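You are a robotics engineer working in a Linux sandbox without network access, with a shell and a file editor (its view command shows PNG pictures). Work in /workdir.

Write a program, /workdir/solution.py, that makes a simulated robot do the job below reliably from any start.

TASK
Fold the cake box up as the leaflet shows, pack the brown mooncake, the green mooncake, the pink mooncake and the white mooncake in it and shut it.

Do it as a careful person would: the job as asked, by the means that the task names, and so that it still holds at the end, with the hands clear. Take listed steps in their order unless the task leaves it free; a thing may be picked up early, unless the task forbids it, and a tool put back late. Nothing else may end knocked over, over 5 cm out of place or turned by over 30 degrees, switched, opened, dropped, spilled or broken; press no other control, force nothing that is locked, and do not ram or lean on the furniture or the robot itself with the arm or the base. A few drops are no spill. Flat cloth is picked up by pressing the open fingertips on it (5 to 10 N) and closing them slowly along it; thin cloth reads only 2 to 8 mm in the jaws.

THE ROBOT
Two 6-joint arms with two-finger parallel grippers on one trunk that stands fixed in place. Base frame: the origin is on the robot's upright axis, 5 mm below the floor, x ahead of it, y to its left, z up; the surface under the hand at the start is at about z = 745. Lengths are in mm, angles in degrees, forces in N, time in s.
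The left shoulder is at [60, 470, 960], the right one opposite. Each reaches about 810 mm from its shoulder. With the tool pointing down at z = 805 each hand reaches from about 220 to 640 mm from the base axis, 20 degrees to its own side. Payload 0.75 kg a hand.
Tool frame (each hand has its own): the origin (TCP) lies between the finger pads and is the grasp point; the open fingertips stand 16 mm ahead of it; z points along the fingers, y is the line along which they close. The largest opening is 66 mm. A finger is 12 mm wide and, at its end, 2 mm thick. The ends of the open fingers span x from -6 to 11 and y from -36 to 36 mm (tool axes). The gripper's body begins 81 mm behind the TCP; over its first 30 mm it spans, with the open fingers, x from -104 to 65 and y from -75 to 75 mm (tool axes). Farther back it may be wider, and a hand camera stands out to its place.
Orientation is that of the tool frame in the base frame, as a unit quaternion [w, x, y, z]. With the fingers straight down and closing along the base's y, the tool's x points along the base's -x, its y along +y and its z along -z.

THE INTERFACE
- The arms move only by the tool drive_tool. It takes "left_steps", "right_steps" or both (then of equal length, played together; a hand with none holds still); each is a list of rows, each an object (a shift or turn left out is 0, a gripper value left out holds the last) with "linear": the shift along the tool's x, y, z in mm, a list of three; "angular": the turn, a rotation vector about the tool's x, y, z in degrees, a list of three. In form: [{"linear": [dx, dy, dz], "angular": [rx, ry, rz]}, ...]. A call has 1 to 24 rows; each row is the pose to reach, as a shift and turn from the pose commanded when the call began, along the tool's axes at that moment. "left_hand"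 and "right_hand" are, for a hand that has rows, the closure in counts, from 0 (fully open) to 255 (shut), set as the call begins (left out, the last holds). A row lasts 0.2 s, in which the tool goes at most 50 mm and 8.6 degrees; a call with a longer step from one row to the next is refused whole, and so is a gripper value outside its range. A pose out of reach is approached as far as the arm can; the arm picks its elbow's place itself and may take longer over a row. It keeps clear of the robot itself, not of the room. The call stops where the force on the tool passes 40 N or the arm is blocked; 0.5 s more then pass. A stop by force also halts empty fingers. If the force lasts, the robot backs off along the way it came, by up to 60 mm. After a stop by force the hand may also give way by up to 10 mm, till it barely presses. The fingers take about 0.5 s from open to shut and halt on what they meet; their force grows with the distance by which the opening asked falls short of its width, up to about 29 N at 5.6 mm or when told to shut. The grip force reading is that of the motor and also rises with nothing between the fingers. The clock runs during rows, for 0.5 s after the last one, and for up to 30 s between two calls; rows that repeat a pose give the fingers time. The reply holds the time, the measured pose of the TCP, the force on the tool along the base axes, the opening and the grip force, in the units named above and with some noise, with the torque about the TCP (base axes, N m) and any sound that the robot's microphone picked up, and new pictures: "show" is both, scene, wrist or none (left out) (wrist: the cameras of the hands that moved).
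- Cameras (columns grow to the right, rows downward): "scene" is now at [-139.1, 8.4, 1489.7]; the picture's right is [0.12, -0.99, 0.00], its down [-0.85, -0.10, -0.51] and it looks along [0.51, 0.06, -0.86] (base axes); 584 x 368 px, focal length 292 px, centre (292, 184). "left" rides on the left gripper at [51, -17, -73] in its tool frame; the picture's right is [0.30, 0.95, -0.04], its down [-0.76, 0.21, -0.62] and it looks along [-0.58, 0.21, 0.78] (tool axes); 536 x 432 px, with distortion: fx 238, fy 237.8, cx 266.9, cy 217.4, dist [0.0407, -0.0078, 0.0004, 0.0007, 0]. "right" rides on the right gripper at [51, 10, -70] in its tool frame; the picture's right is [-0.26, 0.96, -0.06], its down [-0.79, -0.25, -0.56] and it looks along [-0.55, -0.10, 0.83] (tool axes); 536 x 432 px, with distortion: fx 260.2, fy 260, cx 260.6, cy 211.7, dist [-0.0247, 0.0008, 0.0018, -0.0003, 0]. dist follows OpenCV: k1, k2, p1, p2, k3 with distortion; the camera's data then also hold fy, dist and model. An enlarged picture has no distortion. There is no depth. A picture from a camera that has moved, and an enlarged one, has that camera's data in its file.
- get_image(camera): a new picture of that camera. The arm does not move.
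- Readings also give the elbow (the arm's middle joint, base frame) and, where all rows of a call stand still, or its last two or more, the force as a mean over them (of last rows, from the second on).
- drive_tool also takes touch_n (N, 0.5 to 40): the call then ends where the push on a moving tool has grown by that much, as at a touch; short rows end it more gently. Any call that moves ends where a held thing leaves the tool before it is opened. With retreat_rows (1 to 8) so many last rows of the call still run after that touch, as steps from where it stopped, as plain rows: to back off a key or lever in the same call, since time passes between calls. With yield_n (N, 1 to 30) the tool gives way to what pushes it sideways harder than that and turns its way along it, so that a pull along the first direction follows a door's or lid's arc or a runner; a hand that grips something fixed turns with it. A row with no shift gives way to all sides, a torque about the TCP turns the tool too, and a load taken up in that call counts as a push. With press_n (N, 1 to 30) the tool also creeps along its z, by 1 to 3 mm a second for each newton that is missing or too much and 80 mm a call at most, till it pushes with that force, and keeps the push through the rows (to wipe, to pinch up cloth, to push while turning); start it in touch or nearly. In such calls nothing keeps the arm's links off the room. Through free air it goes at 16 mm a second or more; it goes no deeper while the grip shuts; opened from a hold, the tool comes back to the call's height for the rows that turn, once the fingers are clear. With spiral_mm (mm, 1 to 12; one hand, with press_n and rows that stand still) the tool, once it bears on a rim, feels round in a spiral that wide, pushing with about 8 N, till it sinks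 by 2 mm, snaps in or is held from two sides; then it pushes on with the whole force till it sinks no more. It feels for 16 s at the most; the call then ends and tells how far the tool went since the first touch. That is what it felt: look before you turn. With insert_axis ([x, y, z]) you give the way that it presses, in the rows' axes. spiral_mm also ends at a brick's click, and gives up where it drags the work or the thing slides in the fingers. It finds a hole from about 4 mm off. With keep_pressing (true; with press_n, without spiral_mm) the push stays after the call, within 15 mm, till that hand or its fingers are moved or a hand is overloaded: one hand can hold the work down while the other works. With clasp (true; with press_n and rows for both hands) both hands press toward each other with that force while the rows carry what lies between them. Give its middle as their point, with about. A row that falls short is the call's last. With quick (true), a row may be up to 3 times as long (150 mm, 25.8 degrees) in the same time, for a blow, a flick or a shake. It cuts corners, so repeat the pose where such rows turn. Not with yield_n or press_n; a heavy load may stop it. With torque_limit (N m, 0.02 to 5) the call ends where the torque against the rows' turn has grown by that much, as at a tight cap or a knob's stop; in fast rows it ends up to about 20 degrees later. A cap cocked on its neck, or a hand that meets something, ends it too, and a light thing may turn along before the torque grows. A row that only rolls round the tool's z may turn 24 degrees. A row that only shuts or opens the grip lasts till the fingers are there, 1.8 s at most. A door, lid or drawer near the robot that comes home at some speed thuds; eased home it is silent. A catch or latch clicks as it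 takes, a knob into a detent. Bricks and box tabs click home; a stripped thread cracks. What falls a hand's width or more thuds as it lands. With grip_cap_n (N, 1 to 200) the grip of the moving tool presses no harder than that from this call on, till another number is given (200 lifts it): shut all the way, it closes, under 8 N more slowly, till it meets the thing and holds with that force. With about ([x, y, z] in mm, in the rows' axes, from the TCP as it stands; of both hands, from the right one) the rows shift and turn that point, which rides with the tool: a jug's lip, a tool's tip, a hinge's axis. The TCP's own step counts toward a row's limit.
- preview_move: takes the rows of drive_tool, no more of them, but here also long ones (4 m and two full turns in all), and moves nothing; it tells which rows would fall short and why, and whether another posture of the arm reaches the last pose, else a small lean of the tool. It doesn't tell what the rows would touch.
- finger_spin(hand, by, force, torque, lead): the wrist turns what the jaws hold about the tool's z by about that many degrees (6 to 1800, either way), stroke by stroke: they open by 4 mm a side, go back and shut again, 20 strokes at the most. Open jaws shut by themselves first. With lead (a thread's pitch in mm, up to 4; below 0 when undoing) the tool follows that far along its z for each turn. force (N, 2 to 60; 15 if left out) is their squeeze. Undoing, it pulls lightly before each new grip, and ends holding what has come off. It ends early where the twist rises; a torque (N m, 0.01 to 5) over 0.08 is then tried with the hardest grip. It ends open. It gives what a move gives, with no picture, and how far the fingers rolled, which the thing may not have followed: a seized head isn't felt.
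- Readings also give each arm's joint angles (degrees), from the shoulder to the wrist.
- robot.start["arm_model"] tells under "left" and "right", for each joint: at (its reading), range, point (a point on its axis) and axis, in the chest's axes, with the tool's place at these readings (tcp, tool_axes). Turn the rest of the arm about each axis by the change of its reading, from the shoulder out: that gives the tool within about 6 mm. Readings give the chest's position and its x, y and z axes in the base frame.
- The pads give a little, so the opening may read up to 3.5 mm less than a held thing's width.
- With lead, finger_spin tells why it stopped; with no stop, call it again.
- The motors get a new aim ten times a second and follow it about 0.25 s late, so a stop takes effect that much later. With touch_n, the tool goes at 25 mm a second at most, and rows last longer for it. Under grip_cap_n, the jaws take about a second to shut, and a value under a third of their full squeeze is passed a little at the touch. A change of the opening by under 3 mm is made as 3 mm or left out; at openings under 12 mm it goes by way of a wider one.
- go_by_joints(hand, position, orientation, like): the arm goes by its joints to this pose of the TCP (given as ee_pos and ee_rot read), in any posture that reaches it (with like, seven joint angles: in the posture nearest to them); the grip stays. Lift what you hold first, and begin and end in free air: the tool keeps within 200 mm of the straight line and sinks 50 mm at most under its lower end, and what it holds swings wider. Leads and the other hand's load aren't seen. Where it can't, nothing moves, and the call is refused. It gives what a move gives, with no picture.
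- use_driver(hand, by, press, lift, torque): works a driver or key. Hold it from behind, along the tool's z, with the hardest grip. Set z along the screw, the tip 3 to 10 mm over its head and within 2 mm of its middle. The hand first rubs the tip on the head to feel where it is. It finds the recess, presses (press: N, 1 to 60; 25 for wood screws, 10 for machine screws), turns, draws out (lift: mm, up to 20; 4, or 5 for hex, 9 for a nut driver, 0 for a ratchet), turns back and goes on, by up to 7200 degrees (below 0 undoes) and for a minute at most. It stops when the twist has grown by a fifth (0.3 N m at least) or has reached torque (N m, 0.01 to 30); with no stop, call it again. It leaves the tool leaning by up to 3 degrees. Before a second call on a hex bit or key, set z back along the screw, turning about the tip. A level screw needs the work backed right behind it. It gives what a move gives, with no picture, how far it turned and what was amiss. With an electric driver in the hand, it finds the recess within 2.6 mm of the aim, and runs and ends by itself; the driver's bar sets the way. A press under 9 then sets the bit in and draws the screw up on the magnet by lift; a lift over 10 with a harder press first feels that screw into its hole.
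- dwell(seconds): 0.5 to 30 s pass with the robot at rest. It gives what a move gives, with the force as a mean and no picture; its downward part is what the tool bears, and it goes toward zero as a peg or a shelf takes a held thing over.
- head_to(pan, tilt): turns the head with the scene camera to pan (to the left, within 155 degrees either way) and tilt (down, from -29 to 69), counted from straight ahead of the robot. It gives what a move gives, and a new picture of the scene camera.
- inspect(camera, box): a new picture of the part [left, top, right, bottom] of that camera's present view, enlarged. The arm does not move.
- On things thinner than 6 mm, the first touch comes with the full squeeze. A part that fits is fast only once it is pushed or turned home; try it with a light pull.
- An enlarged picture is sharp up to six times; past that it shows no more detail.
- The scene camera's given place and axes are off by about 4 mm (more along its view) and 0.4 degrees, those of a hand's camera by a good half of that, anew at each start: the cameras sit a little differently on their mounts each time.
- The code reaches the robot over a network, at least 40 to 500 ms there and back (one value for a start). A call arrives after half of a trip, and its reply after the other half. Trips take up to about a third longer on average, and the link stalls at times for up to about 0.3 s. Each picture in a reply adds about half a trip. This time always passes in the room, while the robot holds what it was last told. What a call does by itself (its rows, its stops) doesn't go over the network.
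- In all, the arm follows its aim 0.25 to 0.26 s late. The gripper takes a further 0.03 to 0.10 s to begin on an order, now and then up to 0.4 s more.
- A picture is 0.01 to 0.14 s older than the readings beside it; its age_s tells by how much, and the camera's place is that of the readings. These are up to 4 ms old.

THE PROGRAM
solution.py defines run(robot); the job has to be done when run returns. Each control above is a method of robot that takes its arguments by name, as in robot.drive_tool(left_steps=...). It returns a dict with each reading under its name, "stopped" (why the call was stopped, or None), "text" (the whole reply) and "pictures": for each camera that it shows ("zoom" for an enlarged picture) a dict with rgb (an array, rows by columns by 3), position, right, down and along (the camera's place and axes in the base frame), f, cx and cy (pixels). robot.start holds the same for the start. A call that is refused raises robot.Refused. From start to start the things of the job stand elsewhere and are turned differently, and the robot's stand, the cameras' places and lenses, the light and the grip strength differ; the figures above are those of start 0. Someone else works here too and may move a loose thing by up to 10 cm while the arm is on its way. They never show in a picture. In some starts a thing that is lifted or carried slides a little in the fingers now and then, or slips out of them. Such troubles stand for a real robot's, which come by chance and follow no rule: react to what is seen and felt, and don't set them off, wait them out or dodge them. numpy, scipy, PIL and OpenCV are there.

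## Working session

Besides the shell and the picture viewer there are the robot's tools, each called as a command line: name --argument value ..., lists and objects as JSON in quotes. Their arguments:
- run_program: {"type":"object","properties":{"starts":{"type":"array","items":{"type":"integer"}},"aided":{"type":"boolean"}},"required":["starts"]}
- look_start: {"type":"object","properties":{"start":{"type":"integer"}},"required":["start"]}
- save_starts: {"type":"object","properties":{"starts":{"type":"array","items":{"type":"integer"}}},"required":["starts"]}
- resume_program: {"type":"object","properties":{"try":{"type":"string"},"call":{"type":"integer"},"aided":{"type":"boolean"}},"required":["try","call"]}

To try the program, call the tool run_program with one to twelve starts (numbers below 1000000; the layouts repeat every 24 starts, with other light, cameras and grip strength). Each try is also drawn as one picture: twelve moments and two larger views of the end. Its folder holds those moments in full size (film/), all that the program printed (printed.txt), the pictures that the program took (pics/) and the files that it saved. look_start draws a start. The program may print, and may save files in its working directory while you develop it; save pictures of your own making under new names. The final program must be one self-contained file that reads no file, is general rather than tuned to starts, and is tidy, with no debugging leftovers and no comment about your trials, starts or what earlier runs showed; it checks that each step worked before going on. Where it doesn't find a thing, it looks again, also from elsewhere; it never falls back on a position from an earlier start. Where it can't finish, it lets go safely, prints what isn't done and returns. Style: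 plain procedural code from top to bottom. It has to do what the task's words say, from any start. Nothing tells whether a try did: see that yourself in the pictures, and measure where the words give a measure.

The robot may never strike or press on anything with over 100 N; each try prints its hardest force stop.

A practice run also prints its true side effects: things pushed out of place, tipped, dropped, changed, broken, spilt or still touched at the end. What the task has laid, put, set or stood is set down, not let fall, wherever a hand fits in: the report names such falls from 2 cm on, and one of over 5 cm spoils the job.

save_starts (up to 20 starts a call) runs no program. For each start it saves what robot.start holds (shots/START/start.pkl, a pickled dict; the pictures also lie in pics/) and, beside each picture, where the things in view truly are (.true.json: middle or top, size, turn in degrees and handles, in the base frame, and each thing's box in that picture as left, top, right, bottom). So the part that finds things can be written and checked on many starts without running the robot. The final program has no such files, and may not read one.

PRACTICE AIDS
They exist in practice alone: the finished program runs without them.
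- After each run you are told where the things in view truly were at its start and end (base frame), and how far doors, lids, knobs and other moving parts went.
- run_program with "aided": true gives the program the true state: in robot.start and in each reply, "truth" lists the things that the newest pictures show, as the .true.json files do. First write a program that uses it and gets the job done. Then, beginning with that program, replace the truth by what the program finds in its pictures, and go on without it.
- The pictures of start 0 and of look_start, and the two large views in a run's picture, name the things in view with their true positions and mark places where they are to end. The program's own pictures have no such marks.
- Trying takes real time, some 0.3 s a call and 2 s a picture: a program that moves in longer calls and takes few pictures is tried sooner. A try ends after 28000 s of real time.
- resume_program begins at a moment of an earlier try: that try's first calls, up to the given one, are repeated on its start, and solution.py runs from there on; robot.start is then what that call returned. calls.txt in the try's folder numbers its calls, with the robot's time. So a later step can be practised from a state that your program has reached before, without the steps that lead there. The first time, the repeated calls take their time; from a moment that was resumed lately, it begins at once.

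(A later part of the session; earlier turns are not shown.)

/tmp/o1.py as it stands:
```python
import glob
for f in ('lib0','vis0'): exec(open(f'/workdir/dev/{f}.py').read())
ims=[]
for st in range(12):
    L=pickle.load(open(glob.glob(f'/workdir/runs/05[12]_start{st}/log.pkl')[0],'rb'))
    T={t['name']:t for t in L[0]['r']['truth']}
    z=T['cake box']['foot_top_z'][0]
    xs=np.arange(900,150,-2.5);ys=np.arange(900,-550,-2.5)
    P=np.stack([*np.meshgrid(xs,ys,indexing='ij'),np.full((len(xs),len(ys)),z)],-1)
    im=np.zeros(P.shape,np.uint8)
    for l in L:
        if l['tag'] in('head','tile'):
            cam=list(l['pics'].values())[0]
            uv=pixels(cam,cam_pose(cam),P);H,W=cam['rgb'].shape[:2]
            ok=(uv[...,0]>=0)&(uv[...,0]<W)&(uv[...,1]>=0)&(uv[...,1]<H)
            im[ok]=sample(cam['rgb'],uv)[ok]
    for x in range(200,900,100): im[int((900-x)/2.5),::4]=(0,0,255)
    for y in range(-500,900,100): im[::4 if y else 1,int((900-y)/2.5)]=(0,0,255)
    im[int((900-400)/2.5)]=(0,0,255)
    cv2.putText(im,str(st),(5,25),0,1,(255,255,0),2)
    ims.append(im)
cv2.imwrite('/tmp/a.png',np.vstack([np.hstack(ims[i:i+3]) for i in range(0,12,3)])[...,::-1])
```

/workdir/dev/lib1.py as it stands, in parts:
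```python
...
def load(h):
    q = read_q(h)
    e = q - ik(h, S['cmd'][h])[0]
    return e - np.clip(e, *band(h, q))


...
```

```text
truly, parts that move: cake box front wall turns from 90 (shut) to 0 (open) degrees: -0 at the start, -0 to -0 on the way, -0 at the end; cake box wall top turns from 90 (shut) to 0 (open) degrees: -0 at the start, -0 to -0 on the way, -0 at the end; cake box inner wall turns from 90 (shut) to 0 (open) degrees: -0 at the start, -0 to -0 on the way, -0 at the end; cake box left front ear turns from 90 (shut) to 0 (open) degrees: -0 at the start, -0 to -0 on the way, -0 at the end; cake box right front ear turns from 90 (shut) to 0 (open) degrees: -0 at the start, -0 to -0 on the way, -0 at the end; cake box left side turns from 90 (shut) to 0 (open) degrees: -0 at the start, -0 to -0 on the way, -0 at the end; cake box right side turns from 90 (shut) to 0 (open) degrees: -0 at the start, -0 to -0 on the way, -0 at the end; cake box back wall turns from 90 (shut) to 0 (open) degrees: -0 at the start, -0 to -0 on the way, -0 at the end
left 32 10
right 36 10

start 19: the program ran to its end; ended at 119 s after 42 calls; force stops 0; side effects: none; picture: runs/052_start19/film.png
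truly, at the start (base frame, mm): cake box middle [444.0, 140.0, 735.0], turned -22.0 degrees; brown mooncake middle [321.0, -91.0, 747.0], turned 128.0 degrees; cake box inside top [445.0, 141.0, 736.0], turned -22.0 degrees; green mooncake middle [432.0, -260.0, 747.0], turned 152.0 degrees; pink mooncake middle [500.0, -95.0, 747.0], turned -105.0 degrees; white mooncake middle [281.0, -142.0, 747.0], turned -46.0 degrees; cake box inner wall middle [384.0, -8.0, 735.0], turned to -0.0 degrees (shut 90.0, open 0.0); cake box left front ear middle [302.0, 87.0, 735.0], turned to -0.0 degrees (shut 90.0, open 0.0); cake box right front ear middle [509.0, 2.0, 735.0], turned to -0.0 degrees (shut 90.0, open 0.0); cake box wall top middle [395.0, 18.0, 735.0], turned to -0.0 degrees (shut 90.0, open 0.0); cake box front wall middle [406.0, 45.0, 735.0], turned to -0.0 degrees (shut 90.0, open 0.0); cake box left side middle [341.0, 182.0, 735.0], turned to -0.0 degrees (shut 90.0, open 0.0); cake box left back ear middle [380.0, 276.0, 735.0], turned to 0.0 degrees (shut 90.0, open 0.0); cake box back wall middle [483.0, 234.0, 735.0], turned to -0.0 degrees (shut 90.0, open 0.0); cake box right side middle [548.0, 97.0, 735.0], turned to -0.0 degrees (shut 90.0, open 0.0)
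truly, at the end (base frame, mm): cake box middle [444.0, 140.0, 735.0], turned -22.0 degrees; brown mooncake middle [321.0, -91.0, 747.0], turned 128.0 degrees; cake box inside top [445.0, 141.0, 736.0], turned -22.0 degrees; green mooncake middle [432.0, -260.0, 747.0], turned 152.0 degrees; pink mooncake middle [500.0, -95.0, 747.0], turned -105.0 degrees; white mooncake middle [281.0, -142.0, 747.0], turned -46.0 degrees; cake box left lid wing middle [428.0, 365.0, 735.0], turned to 0.0 degrees (shut 90.0, open 0.0); cake box left back ear middle [380.0, 276.0, 735.0], turned to 0.0 degrees (shut 90.0, open 0.0); cake box lid flap middle [555.0, 409.0, 735.0], turned to 0.0 degrees (shut 90.0, open 0.0); cake box lid middle [520.0, 324.0, 735.0], turned to 0.0 degrees (shut 90.0, open 0.0); cake box back wall middle [483.0, 234.0, 735.0], turned to -0.0 degrees (shut 90.0, open 0.0); cake box left side middle [341.0, 182.0, 735.0], turned to -0.0 degrees (shut 90.0, open 0.0)
truly, parts that move: cake box inner wall turns from 90 (shut) to 0 (open) degrees: -0 at the start, -0 to -0 on the way, -0 at the end; cake box left front ear turns from 90 (shut) to 0 (open) degrees: -0 at the start, -0 to -0 on the way, -0 at the end; cake box right front ear turns from 90 (shut) to 0 (open) degrees: -0 at the start, -0 to -0 on the way, -0 at the end; cake box wall top turns from 90 (shut) to 0 (open) degrees: -0 at the start, -0 to -0 on the way, -0 at the end; cake box front wall turns from 90 (shut) to 0 (open) degrees: -0 at the start, -0 to -0 on the way, -0 at the end; cake box left side turns from 90 (shut) to 0 (open) degrees: -0 at the start, -0 to -0 on the way, -0 at the end; cake box left back ear turns from 90 (shut) to 0 (open) degrees: 0 at the start, 0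 to 0 on the way, 0 at the end; cake box back wall turns from 90 (shut) to 0 (open) degrees: -0 at the start, -0 to -0 on the way, -0 at the end
left 19 10
right 37 10

start 20: the program ran to its end; ended at 118 s after 43 calls; force stops 0; side effects: none; picture: runs/052_start20/film.png
truly, at the start (base frame, mm): cake box middle [416.0, 367.0, 735.0], turned 13.0 degrees; brown mooncake middle [439.0, -59.0, 745.0], turned -139.0 degrees; cake box inside top [415.0, 369.0, 736.0], turned 13.0 degrees; green mooncake middle [441.0, -172.0, 745.0], turned -77.0 degrees; pink mooncake middle [417.0, 59.0, 745.0], turned 44.0 degrees; white mooncake middle [554.0, -107.0, 745.0], turned -101.0 degrees; cake box back wall middle [393.0, 467.0, 735.0], turned to -0.0 degrees (shut 90.0, open 0.0); cake box left side middle [306.0, 342.0, 735.0], turned to -0.0 degrees (shut 90.0, open 0.0); cake box front wall middle [439.0, 267.0, 735.0], turned to -0.0 degrees (shut 90.0, open 0.0); cake box right side middle [525.0, 392.0, 735.0], turned to -0.0 degrees (shut 90.0, open 0.0); cake box left back ear middle [284.0, 441.0, 735.0], turned to 0.0 degrees (shut 90.0, open 0.0); cake box wall top middle [445.0, 239.0, 735.0], turned to -0.0 degrees (shut 90.0, open 0.0); cake box left front ear middle [330.0, 242.0, 735.0], turned to -0.0 degrees (shut 90.0, open 0.0); cake box right back ear middle [502.0, 491.0, 735.0], turned to 0.0 degrees (shut 90.0, open 0.0); cake box right front ear middle [548.0, 292.0, 735.0], turned to -0.0 degrees (shut 90.0, open 0.0); cake box inner wall middle [451.0, 212.0, 735.0], turned to -0.0 degrees (shut 90.0, open 0.0)
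truly, at the end (base frame, mm): cake box middle [416.0, 367.0, 735.0], turned 13.0 degrees; brown mooncake middle [439.0, -59.0, 745.0], turned -139.0 degrees; cake box inside top [415.0, 369.0, 736.0], turned 13.0 degrees; green mooncake middle [441.0, -172.0, 745.0], turned -77.0 degrees; pink mooncake middle [417.0, 59.0, 745.0], turned 44.0 degrees; white mooncake middle [554.0, -107.0, 745.0], turned -101.0 degrees; cake box left lid wing middle [272.0, 542.0, 735.0], turned to 0.0 degrees (shut 90.0, open 0.0); cake box lid middle [371.0, 561.0, 735.0], turned to 0.0 degrees (shut 90.0, open 0.0); cake box lid flap middle [351.0, 651.0, 735.0], turned to 0.0 degrees (shut 90.0, open 0.0); cake box left back ear middle [284.0, 441.0, 735.0], turned to 0.0 degrees (shut 90.0, open 0.0); cake box back wall middle [393.0, 467.0, 735.0], turned to -0.0 degrees (shut 90.0, open 0.0); cake box right lid wing middle [469.0, 587.0, 735.0], turned to 0.0 degrees (shut 90.0, open 0.0); cake box right back ear middle [502.0, 491.0, 735.0], turned to 0.0 degrees (shut 90.0, open 0.0); cake box left side middle [306.0, 342.0, 735.0], turned to -0.0 degrees (shut 90.0, open 0.0); cake box right side middle [525.0, 392.0, 735.0], turned to -0.0 degrees (shut 90.0, open 0.0); cake box left front ear middle [330.0, 242.0, 735.0], turned to -0.0 degrees (shut 90.0, open 0.0)
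truly, parts that move: cake box back wall turns from 90 (shut) to 0 (open) degrees: -0 at the start, -0 to -0 on the way, -0 at the end; cake box left side turns from 90 (shut) to 0 (open) degrees: -0 at the start, -0 to -0 on the way, -0 at the end; cake box front wall turns from 90 (shut) to 0 (open) degrees: -0 at the start, -0 to -0 on the way, -0 at the end; cake box right side turns from 90 (shut) to 0 (open) degrees: -0 at the start, -0 to -0 on the way, -0 at the end; cake box left back ear turns from 90 (shut) to 0 (open) degrees: 0 at the start, 0 to 0 on the way, 0 at the end; cake box wall top turns from 90 (shut) to 0 (open) degrees: -0 at the start, -0 to -0 on the way, -0 at the end; cake box left front ear turns from 90 (shut) to 0 (open) degrees: -0 at the start, -0 to -0 on the way, -0 at the end; cake box right back ear turns from 90 (shut) to 0 (open) degrees: 0 at the start, 0 to 0 on the way, 0 at the end
left 17 10
right 374 10

start 21: the program ran to its end; ended at 114 s after 43 calls; force stops 0; side effects: none; picture: runs/052_start21/film.png
truly, at the start (base frame, mm): cake box middle [377.0, 345.0, 734.0], turned -3.0 degrees; brown mooncake middle [471.0, 108.0, 747.0], turned -57.0 degrees; cake box inside top [378.0, 347.0, 736.0], turned -3.0 degrees; green mooncake middle [365.0, 21.0, 747.0], turned 164.0 degrees; pink mooncake middle [293.0, 4.0, 747.0], turned -21.0 degrees; white mooncake middle [530.0, 207.0, 747.0], turned 43.0 degrees; cake box inner wall middle [370.0, 186.0, 734.0], turned to -0.0 degrees (shut 90.0, open 0.0); cake box back wall middle [382.0, 447.0, 734.0], turned to -0.0 degrees (shut 90.0, open 0.0); cake box right side middle [490.0, 340.0, 734.0], turned to -0.0 degrees (shut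 90.0, open 0.0); cake box right back ear middle [494.0, 441.0, 734.0], turned to 0.0 degrees (shut 90.0, open 0.0); cake box wall top middle [371.0, 214.0, 734.0], turned to -0.0 degrees (shut 90.0, open 0.0); cake box front wall middle [373.0, 243.0, 734.0], turned to -0.0 degrees (shut 90.0, open 0.0); cake box left side middle [265.0, 350.0, 734.0], turned to -0.0 degrees (shut 90.0, open 0.0); cake box right front ear middle [484.0, 237.0, 734.0], turned to -0.0 degrees (shut 90.0, open 0.0); cake box left front ear middle [261.0, 248.0, 734.0], turned to -0.0 degrees (shut 90.0, open 0.0); cake box left back ear middle [270.0, 452.0, 734.0], turned to 0.0 degrees (shut 90.0, open 0.0)
truly, at the end (base frame, mm): cake box middle [377.0, 345.0, 734.0], turned -3.0 degrees; brown mooncake middle [471.0, 108.0, 747.0], turned -57.0 degrees; cake box inside top [378.0, 347.0, 736.0], turned -3.0 degrees; green mooncake middle [365.0, 21.0, 747.0], turned 164.0 degrees; pink mooncake middle [293.0, 4.0, 747.0], turned -21.0 degrees; white mooncake middle [530.0, 207.0, 747.0], turned 43.0 degrees; cake box left lid wing middle [286.0, 552.0, 734.0], turned to 0.0 degrees (shut 90.0, open 0.0); cake box lid middle [387.0, 544.0, 734.0], turned to 0.0 degrees (shut 90.0, open 0.0); cake box left back ear middle [270.0, 452.0, 734.0], turned to 0.0 degrees (shut 90.0, open 0.0); cake box lid flap middle [392.0, 636.0, 734.0], turned to 0.0 degrees (shut 90.0, open 0.0); cake box back wall middle [382.0, 447.0, 734.0], turned to -0.0 degrees (shut 90.0, open 0.0); cake box right lid wing middle [489.0, 542.0, 734.0], turned to 0.0 degrees (shut 90.0, open 0.0); cake box left side middle [265.0, 350.0, 734.0], turned to -0.0 degrees (shut 90.0, open 0.0); cake box right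 back ear middle [494.0, 441.0, 734.0], turned to 0.0 degrees (shut 90.0, open 0.0); cake box right side middle [490.0, 340.0, 734.0], turned to -0.0 degrees (shut 90.0, open 0.0); cake box left front ear middle [261.0, 248.0, 734.0], turned to -0.0 degrees (shut 90.0, open 0.0)
truly, parts that move: cake box inner wall turns from 90 (shut) to 0 (open) degrees: -0 at the start, -0 to -0 on the way, -0 at the end; cake box back wall turns from 90 (shut) to 0 (open) degrees: -0 at the start, -0 to -0 on the way, -0 at the end; cake box right side turns from 90 (shut) to 0 (open) degrees: -0 at the start, -0 to -0 on the way, -0 at the end; cake box right back ear turns from 90 (shut) to 0 (open) degrees: 0 at the start, 0 to 0 on the way, 0 at the end; cake box wall top turns from 90 (shut) to 0 (open) degrees: -0 at the start, -0 to -0 on the way, -0 at the end; cake box front wall turns from 90 (shut) to 0 (open) degrees: -0 at the start, -0 to -0 on the way, -0 at the end; cake box left side turns from 90 (shut) to 0 (open) degrees: -0 at the start, -0 to -0 on the way, -0 at the end; cake box right front ear turns from 90 (shut) to 0 (open) degrees: -0 at the start, -0 to -0 on the way, -0 at the end
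left 31 10
right 291 10

start 22: the program ran to its end; ended at 103 s after 42 calls; force stops 0; side effects: none; picture: runs/052_start22/film.png
truly, at the start (base frame, mm): cake box middle [484.0, 246.0, 749.0], turned 2.0 degrees; brown mooncake middle [537.0, -91.0, 761.0], turned 34.0 degrees; cake box inside top [484.0, 248.0, 751.0], turned 2.0 degrees; green mooncake middle [400.0, -31.0, 761.0], turned 15.0 degrees; pink mooncake middle [460.0, 22.0, 761.0], turned -170.0 degrees; white mooncake middle [417.0, -115.0, 761.0], turned -117.0 degrees; cake box left front ear middle [375.0, 141.0, 749.0], turned to -0.0 degrees (shut 90.0, open 0.0); cake box left side middle [372.0, 243.0, 749.0], turned to -0.0 degrees (shut 90.0, open 0.0); cake box wall top middle [488.0, 115.0, 749.0], turned to -0.0 degrees (shut 90.0, open 0.0); cake box front wall middle [487.0, 144.0, 749.0], turned to -0.0 degrees (shut 90.0, open 0.0); cake box inner wall middle [489.0, 87.0, 749.0], turned to -0.0 degrees (shut 90.0, open 0.0); cake box left back ear middle [370.0, 345.0, 749.0], turned to 0.0 degrees (shut 90.0, open 0.0); cake box back wall middle [481.0, 348.0, 749.0], turned to -0.0 degrees (shut 90.0, open 0.0)
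truly, at the end (base frame, mm): cake box middle [484.0, 246.0, 749.0], turned 2.0 degrees; brown mooncake middle [537.0, -91.0, 761.0], turned 34.0 degrees; cake box inside top [484.0, 248.0, 751.0], turned 2.0 degrees; green mooncake middle [400.0, -31.0, 761.0], turned 15.0 degrees; pink mooncake middle [460.0, 22.0, 761.0], turned -170.0 degrees; white mooncake middle [452.0, -188.0, 761.0], turned -119.0 degrees; cake box left lid wing middle [377.0, 446.0, 749.0], turned to 0.0 degrees (shut 90.0, open 0.0); cake box lid flap middle [476.0, 538.0, 749.0], turned to 0.0 degrees (shut 90.0, open 0.0); cake box lid middle [479.0, 445.0, 749.0], turned to 0.0 degrees (shut 90.0, open 0.0); cake box left back ear middle [370.0, 345.0, 749.0], turned to 0.0 degrees (shut 90.0, open 0.0); cake box back wall middle [481.0, 348.0, 749.0], turned to -0.0 degrees (shut 90.0, open 0.0); cake box right lid wing middle [580.0, 451.0, 749.0], turned to 0.0 degrees (shut 90.0, open 0.0); cake box left side middle [372.0, 243.0, 749.0], turned to -0.0 degrees (shut 90.0, open 0.0); cake box right back ear middle [593.0, 351.0, 749.0], turned to 0.0 degrees (shut 90.0, open 0.0)
truly, parts that move: cake box left front ear turns from 90 (shut) to 0 (open) degrees: -0 at the start, -0 to -0 on the way, -0 at the end; cake box left side turns from 90 (shut) to 0 (open) degrees: -0 at the start, -0 to -0 on the way, -0 at the end; cake box wall top turns from 90 (shut) to 0 (open) degrees: -0 at the start, -0 to -0 on the way, -0 at the end; cake box front wall turns from 90 (shut) to 0 (open) degrees: -0 at the start, -0 to -0 on the way, -0 at the end; cake box inner wall turns from 90 (shut) to 0 (open) degrees: -0 at the start, -0 to -0 on the way, -0 at the end; cake box left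 back ear turns from 90 (shut) to 0 (open) degrees: 0 at the start, 0 to 0 on the way, 0 at the end; cake box back wall turns from 90 (shut) to 0 (open) degrees: -0 at the start, -0 to -0 on the way, -0 at the end; cake box left lid wing turns from 90 (shut) to 0 (open) degrees: 0 at the start, 0 to 0 on the way, 0 at the end
left 17 10
right 76 10

start 23: the program ran to its end; ended at 120 s after 42 calls; force stops 0; side effects: none; picture: runs/052_start23/film.png
truly, at the start (base frame, mm): cake box middle [488.0, 359.0, 735.0], turned 17.0 degrees; brown mooncake middle [404.0, -74.0, 746.0], turned -170.0 degrees; cake box inside top [487.0, 361.0, 736.0], turned 17.0 degrees; green mooncake middle [425.0, -173.0, 746.0], turned 155.0 degrees; pink mooncake middle [386.0, 68.0, 746.0], turned -88.0 degrees; white mooncake middle [509.0, 15.0, 746.0], turned -137.0 degrees; cake box left side middle [380.0, 326.0, 735.0], turned to -0.0 degrees (shut 90.0, open 0.0); cake box left front ear middle [410.0, 228.0, 735.0], turned to -0.0 degrees (shut 90.0, open 0.0); cake box front wall middle [517.0, 261.0, 735.0], turned to -0.0 degrees (shut 90.0, open 0.0); cake box left back ear middle [351.0, 424.0, 735.0], turned to 0.0 degrees (shut 90.0, open 0.0); cake box wall top middle [526.0, 234.0, 735.0], turned to -0.0 degrees (shut 90.0, open 0.0); cake box back wall middle [458.0, 457.0, 735.0], turned to -0.0 degrees (shut 90.0, open 0.0); cake box inner wall middle [534.0, 207.0, 735.0], turned to -0.0 degrees (shut 90.0, open 0.0); cake box right side middle [595.0, 392.0, 735.0], turned to -0.0 degrees (shut 90.0, open 0.0); cake box right front ear middle [625.0, 294.0, 735.0], turned to -0.0 degrees (shut 90.0, open 0.0); cake box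 left lid wing middle [331.0, 523.0, 735.0], turned to 0.0 degrees (shut 90.0, open 0.0)
truly, at the end (base frame, mm): cake box middle [488.0, 359.0, 735.0], turned 17.0 degrees; brown mooncake middle [404.0, -74.0, 746.0], turned -170.0 degrees; cake box inside top [487.0, 361.0, 736.0], turned 17.0 degrees; green mooncake middle [425.0, -173.0, 746.0], turned 155.0 degrees; pink mooncake middle [386.0, 68.0, 746.0], turned -88.0 degrees; white mooncake middle [509.0, 15.0, 746.0], turned -137.0 degrees; cake box left lid wing middle [331.0, 523.0, 735.0], turned to 0.0 degrees (shut 90.0, open 0.0); cake box lid middle [429.0, 550.0, 735.0], turned to 0.0 degrees (shut 90.0, open 0.0); cake box lid flap middle [402.0, 638.0, 735.0], turned to 0.0 degrees (shut 90.0, open 0.0); cake box left back ear middle [351.0, 424.0, 735.0], turned to 0.0 degrees (shut 90.0, open 0.0); cake box back wall middle [458.0, 457.0, 735.0], turned to -0.0 degrees (shut 90.0, open 0.0); cake box right lid wing middle [525.0, 583.0, 735.0], turned to 0.0 degrees (shut 90.0, open 0.0); cake box left side middle [380.0, 326.0, 735.0], turned to -0.0 degrees (shut 90.0, open 0.0); cake box right back ear middle [565.0, 489.0, 735.0], turned to 0.0 degrees (shut 90.0, open 0.0); cake box right side middle [595.0, 392.0, 735.0], turned to -0.0 degrees (shut 90.0, open 0.0); cake box left front ear middle [410.0, 228.0, 735.0], turned to -0.0 degrees (shut 90.0, open 0.0)
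truly, parts that move: cake box left side turns from 90 (shut) to 0 (open) degrees: -0 at the start, -0 to -0 on the way, -0 at the end; cake box left front ear turns from 90 (shut) to 0 (open) degrees: -0 at the start, -0 to -0 on the way, -0 at the end; cake box front wall turns from 90 (shut) to 0 (open) degrees: -0 at the start, -0 to -0 on the way, -0 at the end; cake box left back ear turns from 90 (shut) to 0 (open) degrees: 0 at the start, 0 to 0 on the way, 0 at the end; cake box wall top turns from 90 (shut) to 0 (open) degrees: -0 at the start, -0 to -0 on the way, -0 at the end; cake box back wall turns from 90 (shut) to 0 (open) degrees: -0 at the start, -0 to -0 on the way, -0 at the end; cake box inner wall turns from 90 (shut) to 0 (open) degrees: -0 at the start, -0 to -0 on the way, -0 at the end; cake box right side turns from 90 (shut) to 0 (open) degrees: -0 at the start, -0 to -0 on the way, -0 at the end
left 16 10
right 473 10
```

```bash
cd /workdir && sed -i 's/for st in range(12)/for st in range(12,24)/' /tmp/o1.py && python3 /tmp/o1.py
```

```text
(no output)
```

View /tmp/a.png

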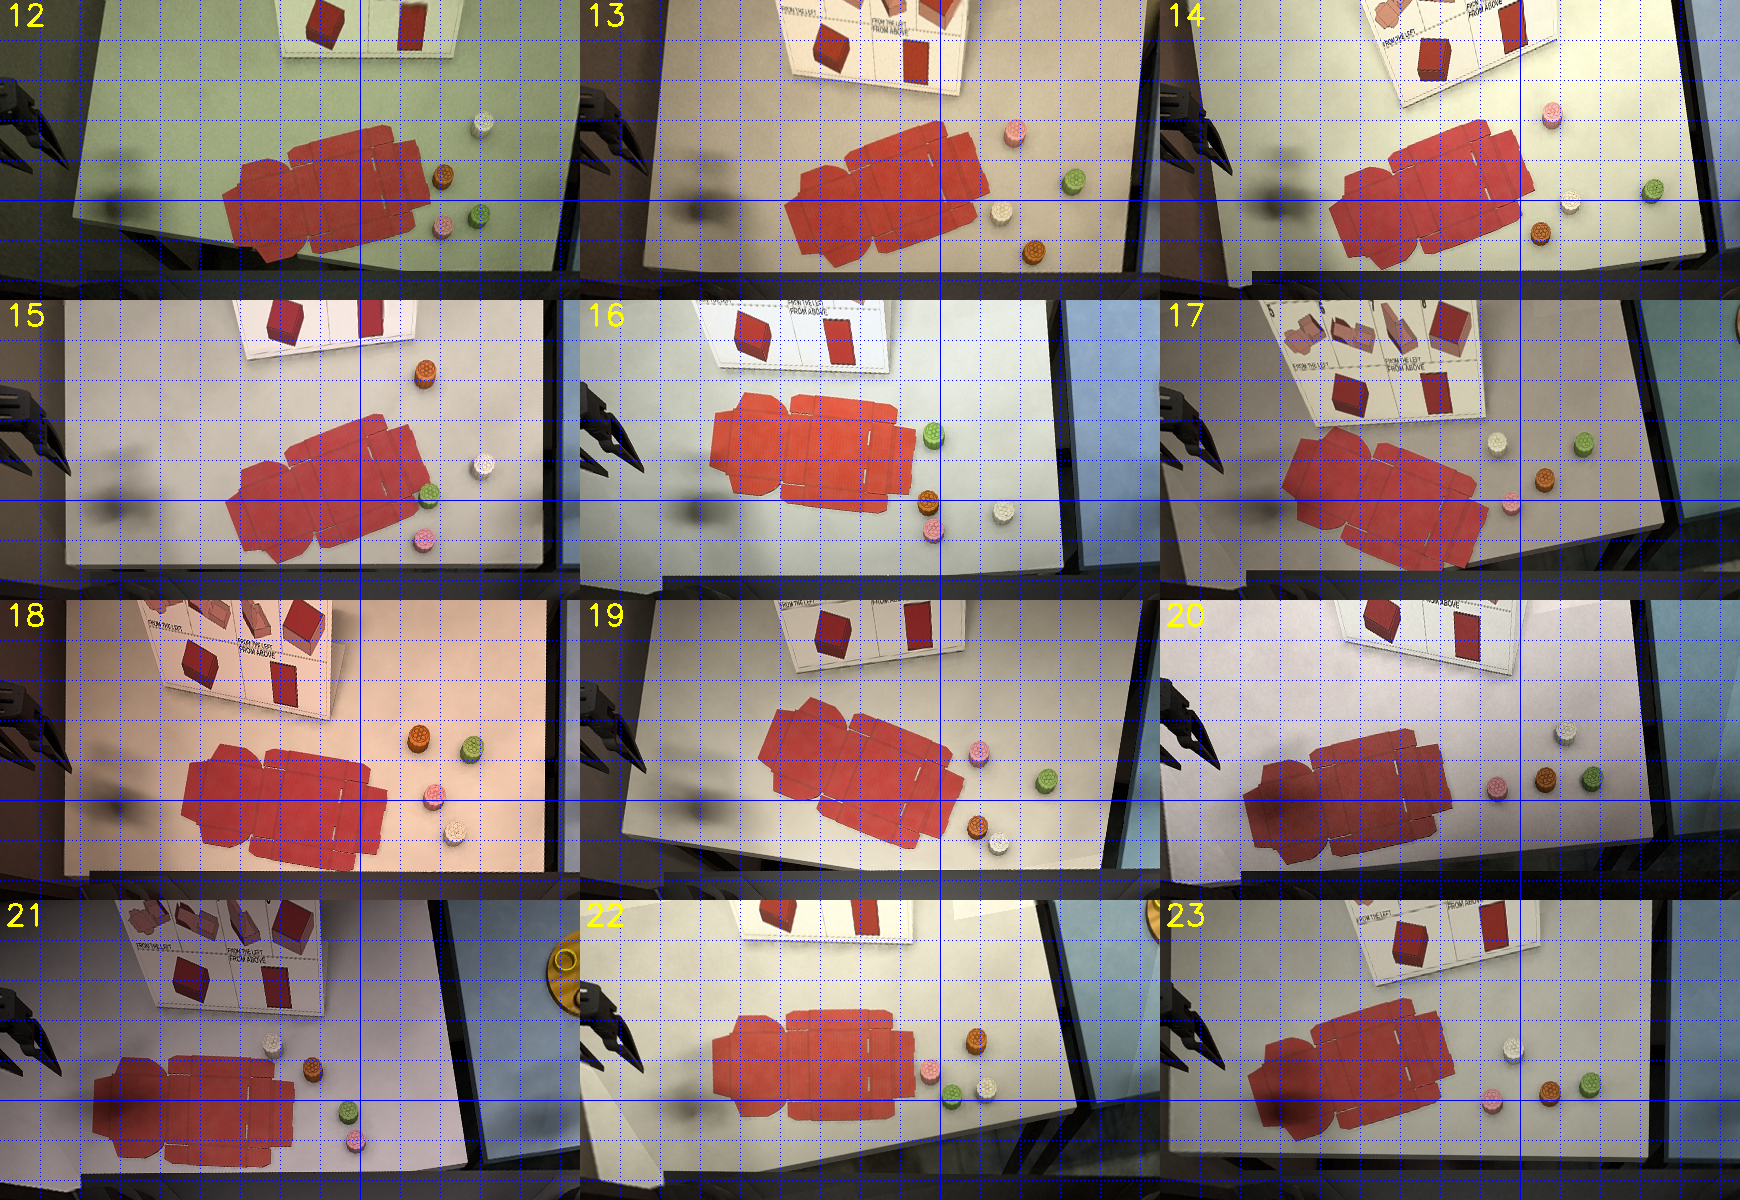

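```bash
cd /workdir && cat > /tmp/o3.py <<'EOF'
import glob
for f in ('lib0','vis0'): exec(open(f'/workdir/dev/{f}.py').read())
ims=[]
for run,n in ((33,165),(35,261),(44,525)):
    L=pickle.load(open(glob.glob(f'/workdir/runs/{run:03d}_*/log.pkl')[0],'rb')) if glob.glob(f'/workdir/runs/{run:03d}_*/log.pkl') else None
    if L is None: print('none',run); continue
    l=[l for l in L if l and l['n']<=n and l['tag']=='see'][-1]
    rgb=l['pics']['zoom']['rgb'];c=rgb.astype(float)
    a=np.clip((c[...,0]-c[...,1]*1.12)/(c[...,0]+c[...,1]*1.12+1)/.6,0,1)
    ims.append(np.hstack([rgb,np.dstack([a*255]*3).astype(np.uint8)]))
cv2.imwrite('/tmp/a.png',cv2.resize(np.vstack(ims)[...,::-1],None,fx=1.4,fy=1.4))
EOF
python3 /tmp/o3.py; ls runs/03[3-9]_* runs/04*_* runs/050* -d | while read d; do echo -n "$d:$(ls $d | grep -c log.pkl) "; done
```

```text
runs/033_start13:1 runs/034_start13:1 runs/035_start13:1 runs/036_start13:1 runs/037_start13:1 runs/038_start13:1 runs/039_start13:1 runs/040_start13:1 runs/041_start13:1 runs/042_start13:1 runs/043_start13:1 runs/044_start13:1 runs/045_start13:1 runs/046_start13:1 runs/047_start13:1 runs/048_start13:1 runs/049_start13:1 runs/050_start13:1 
```

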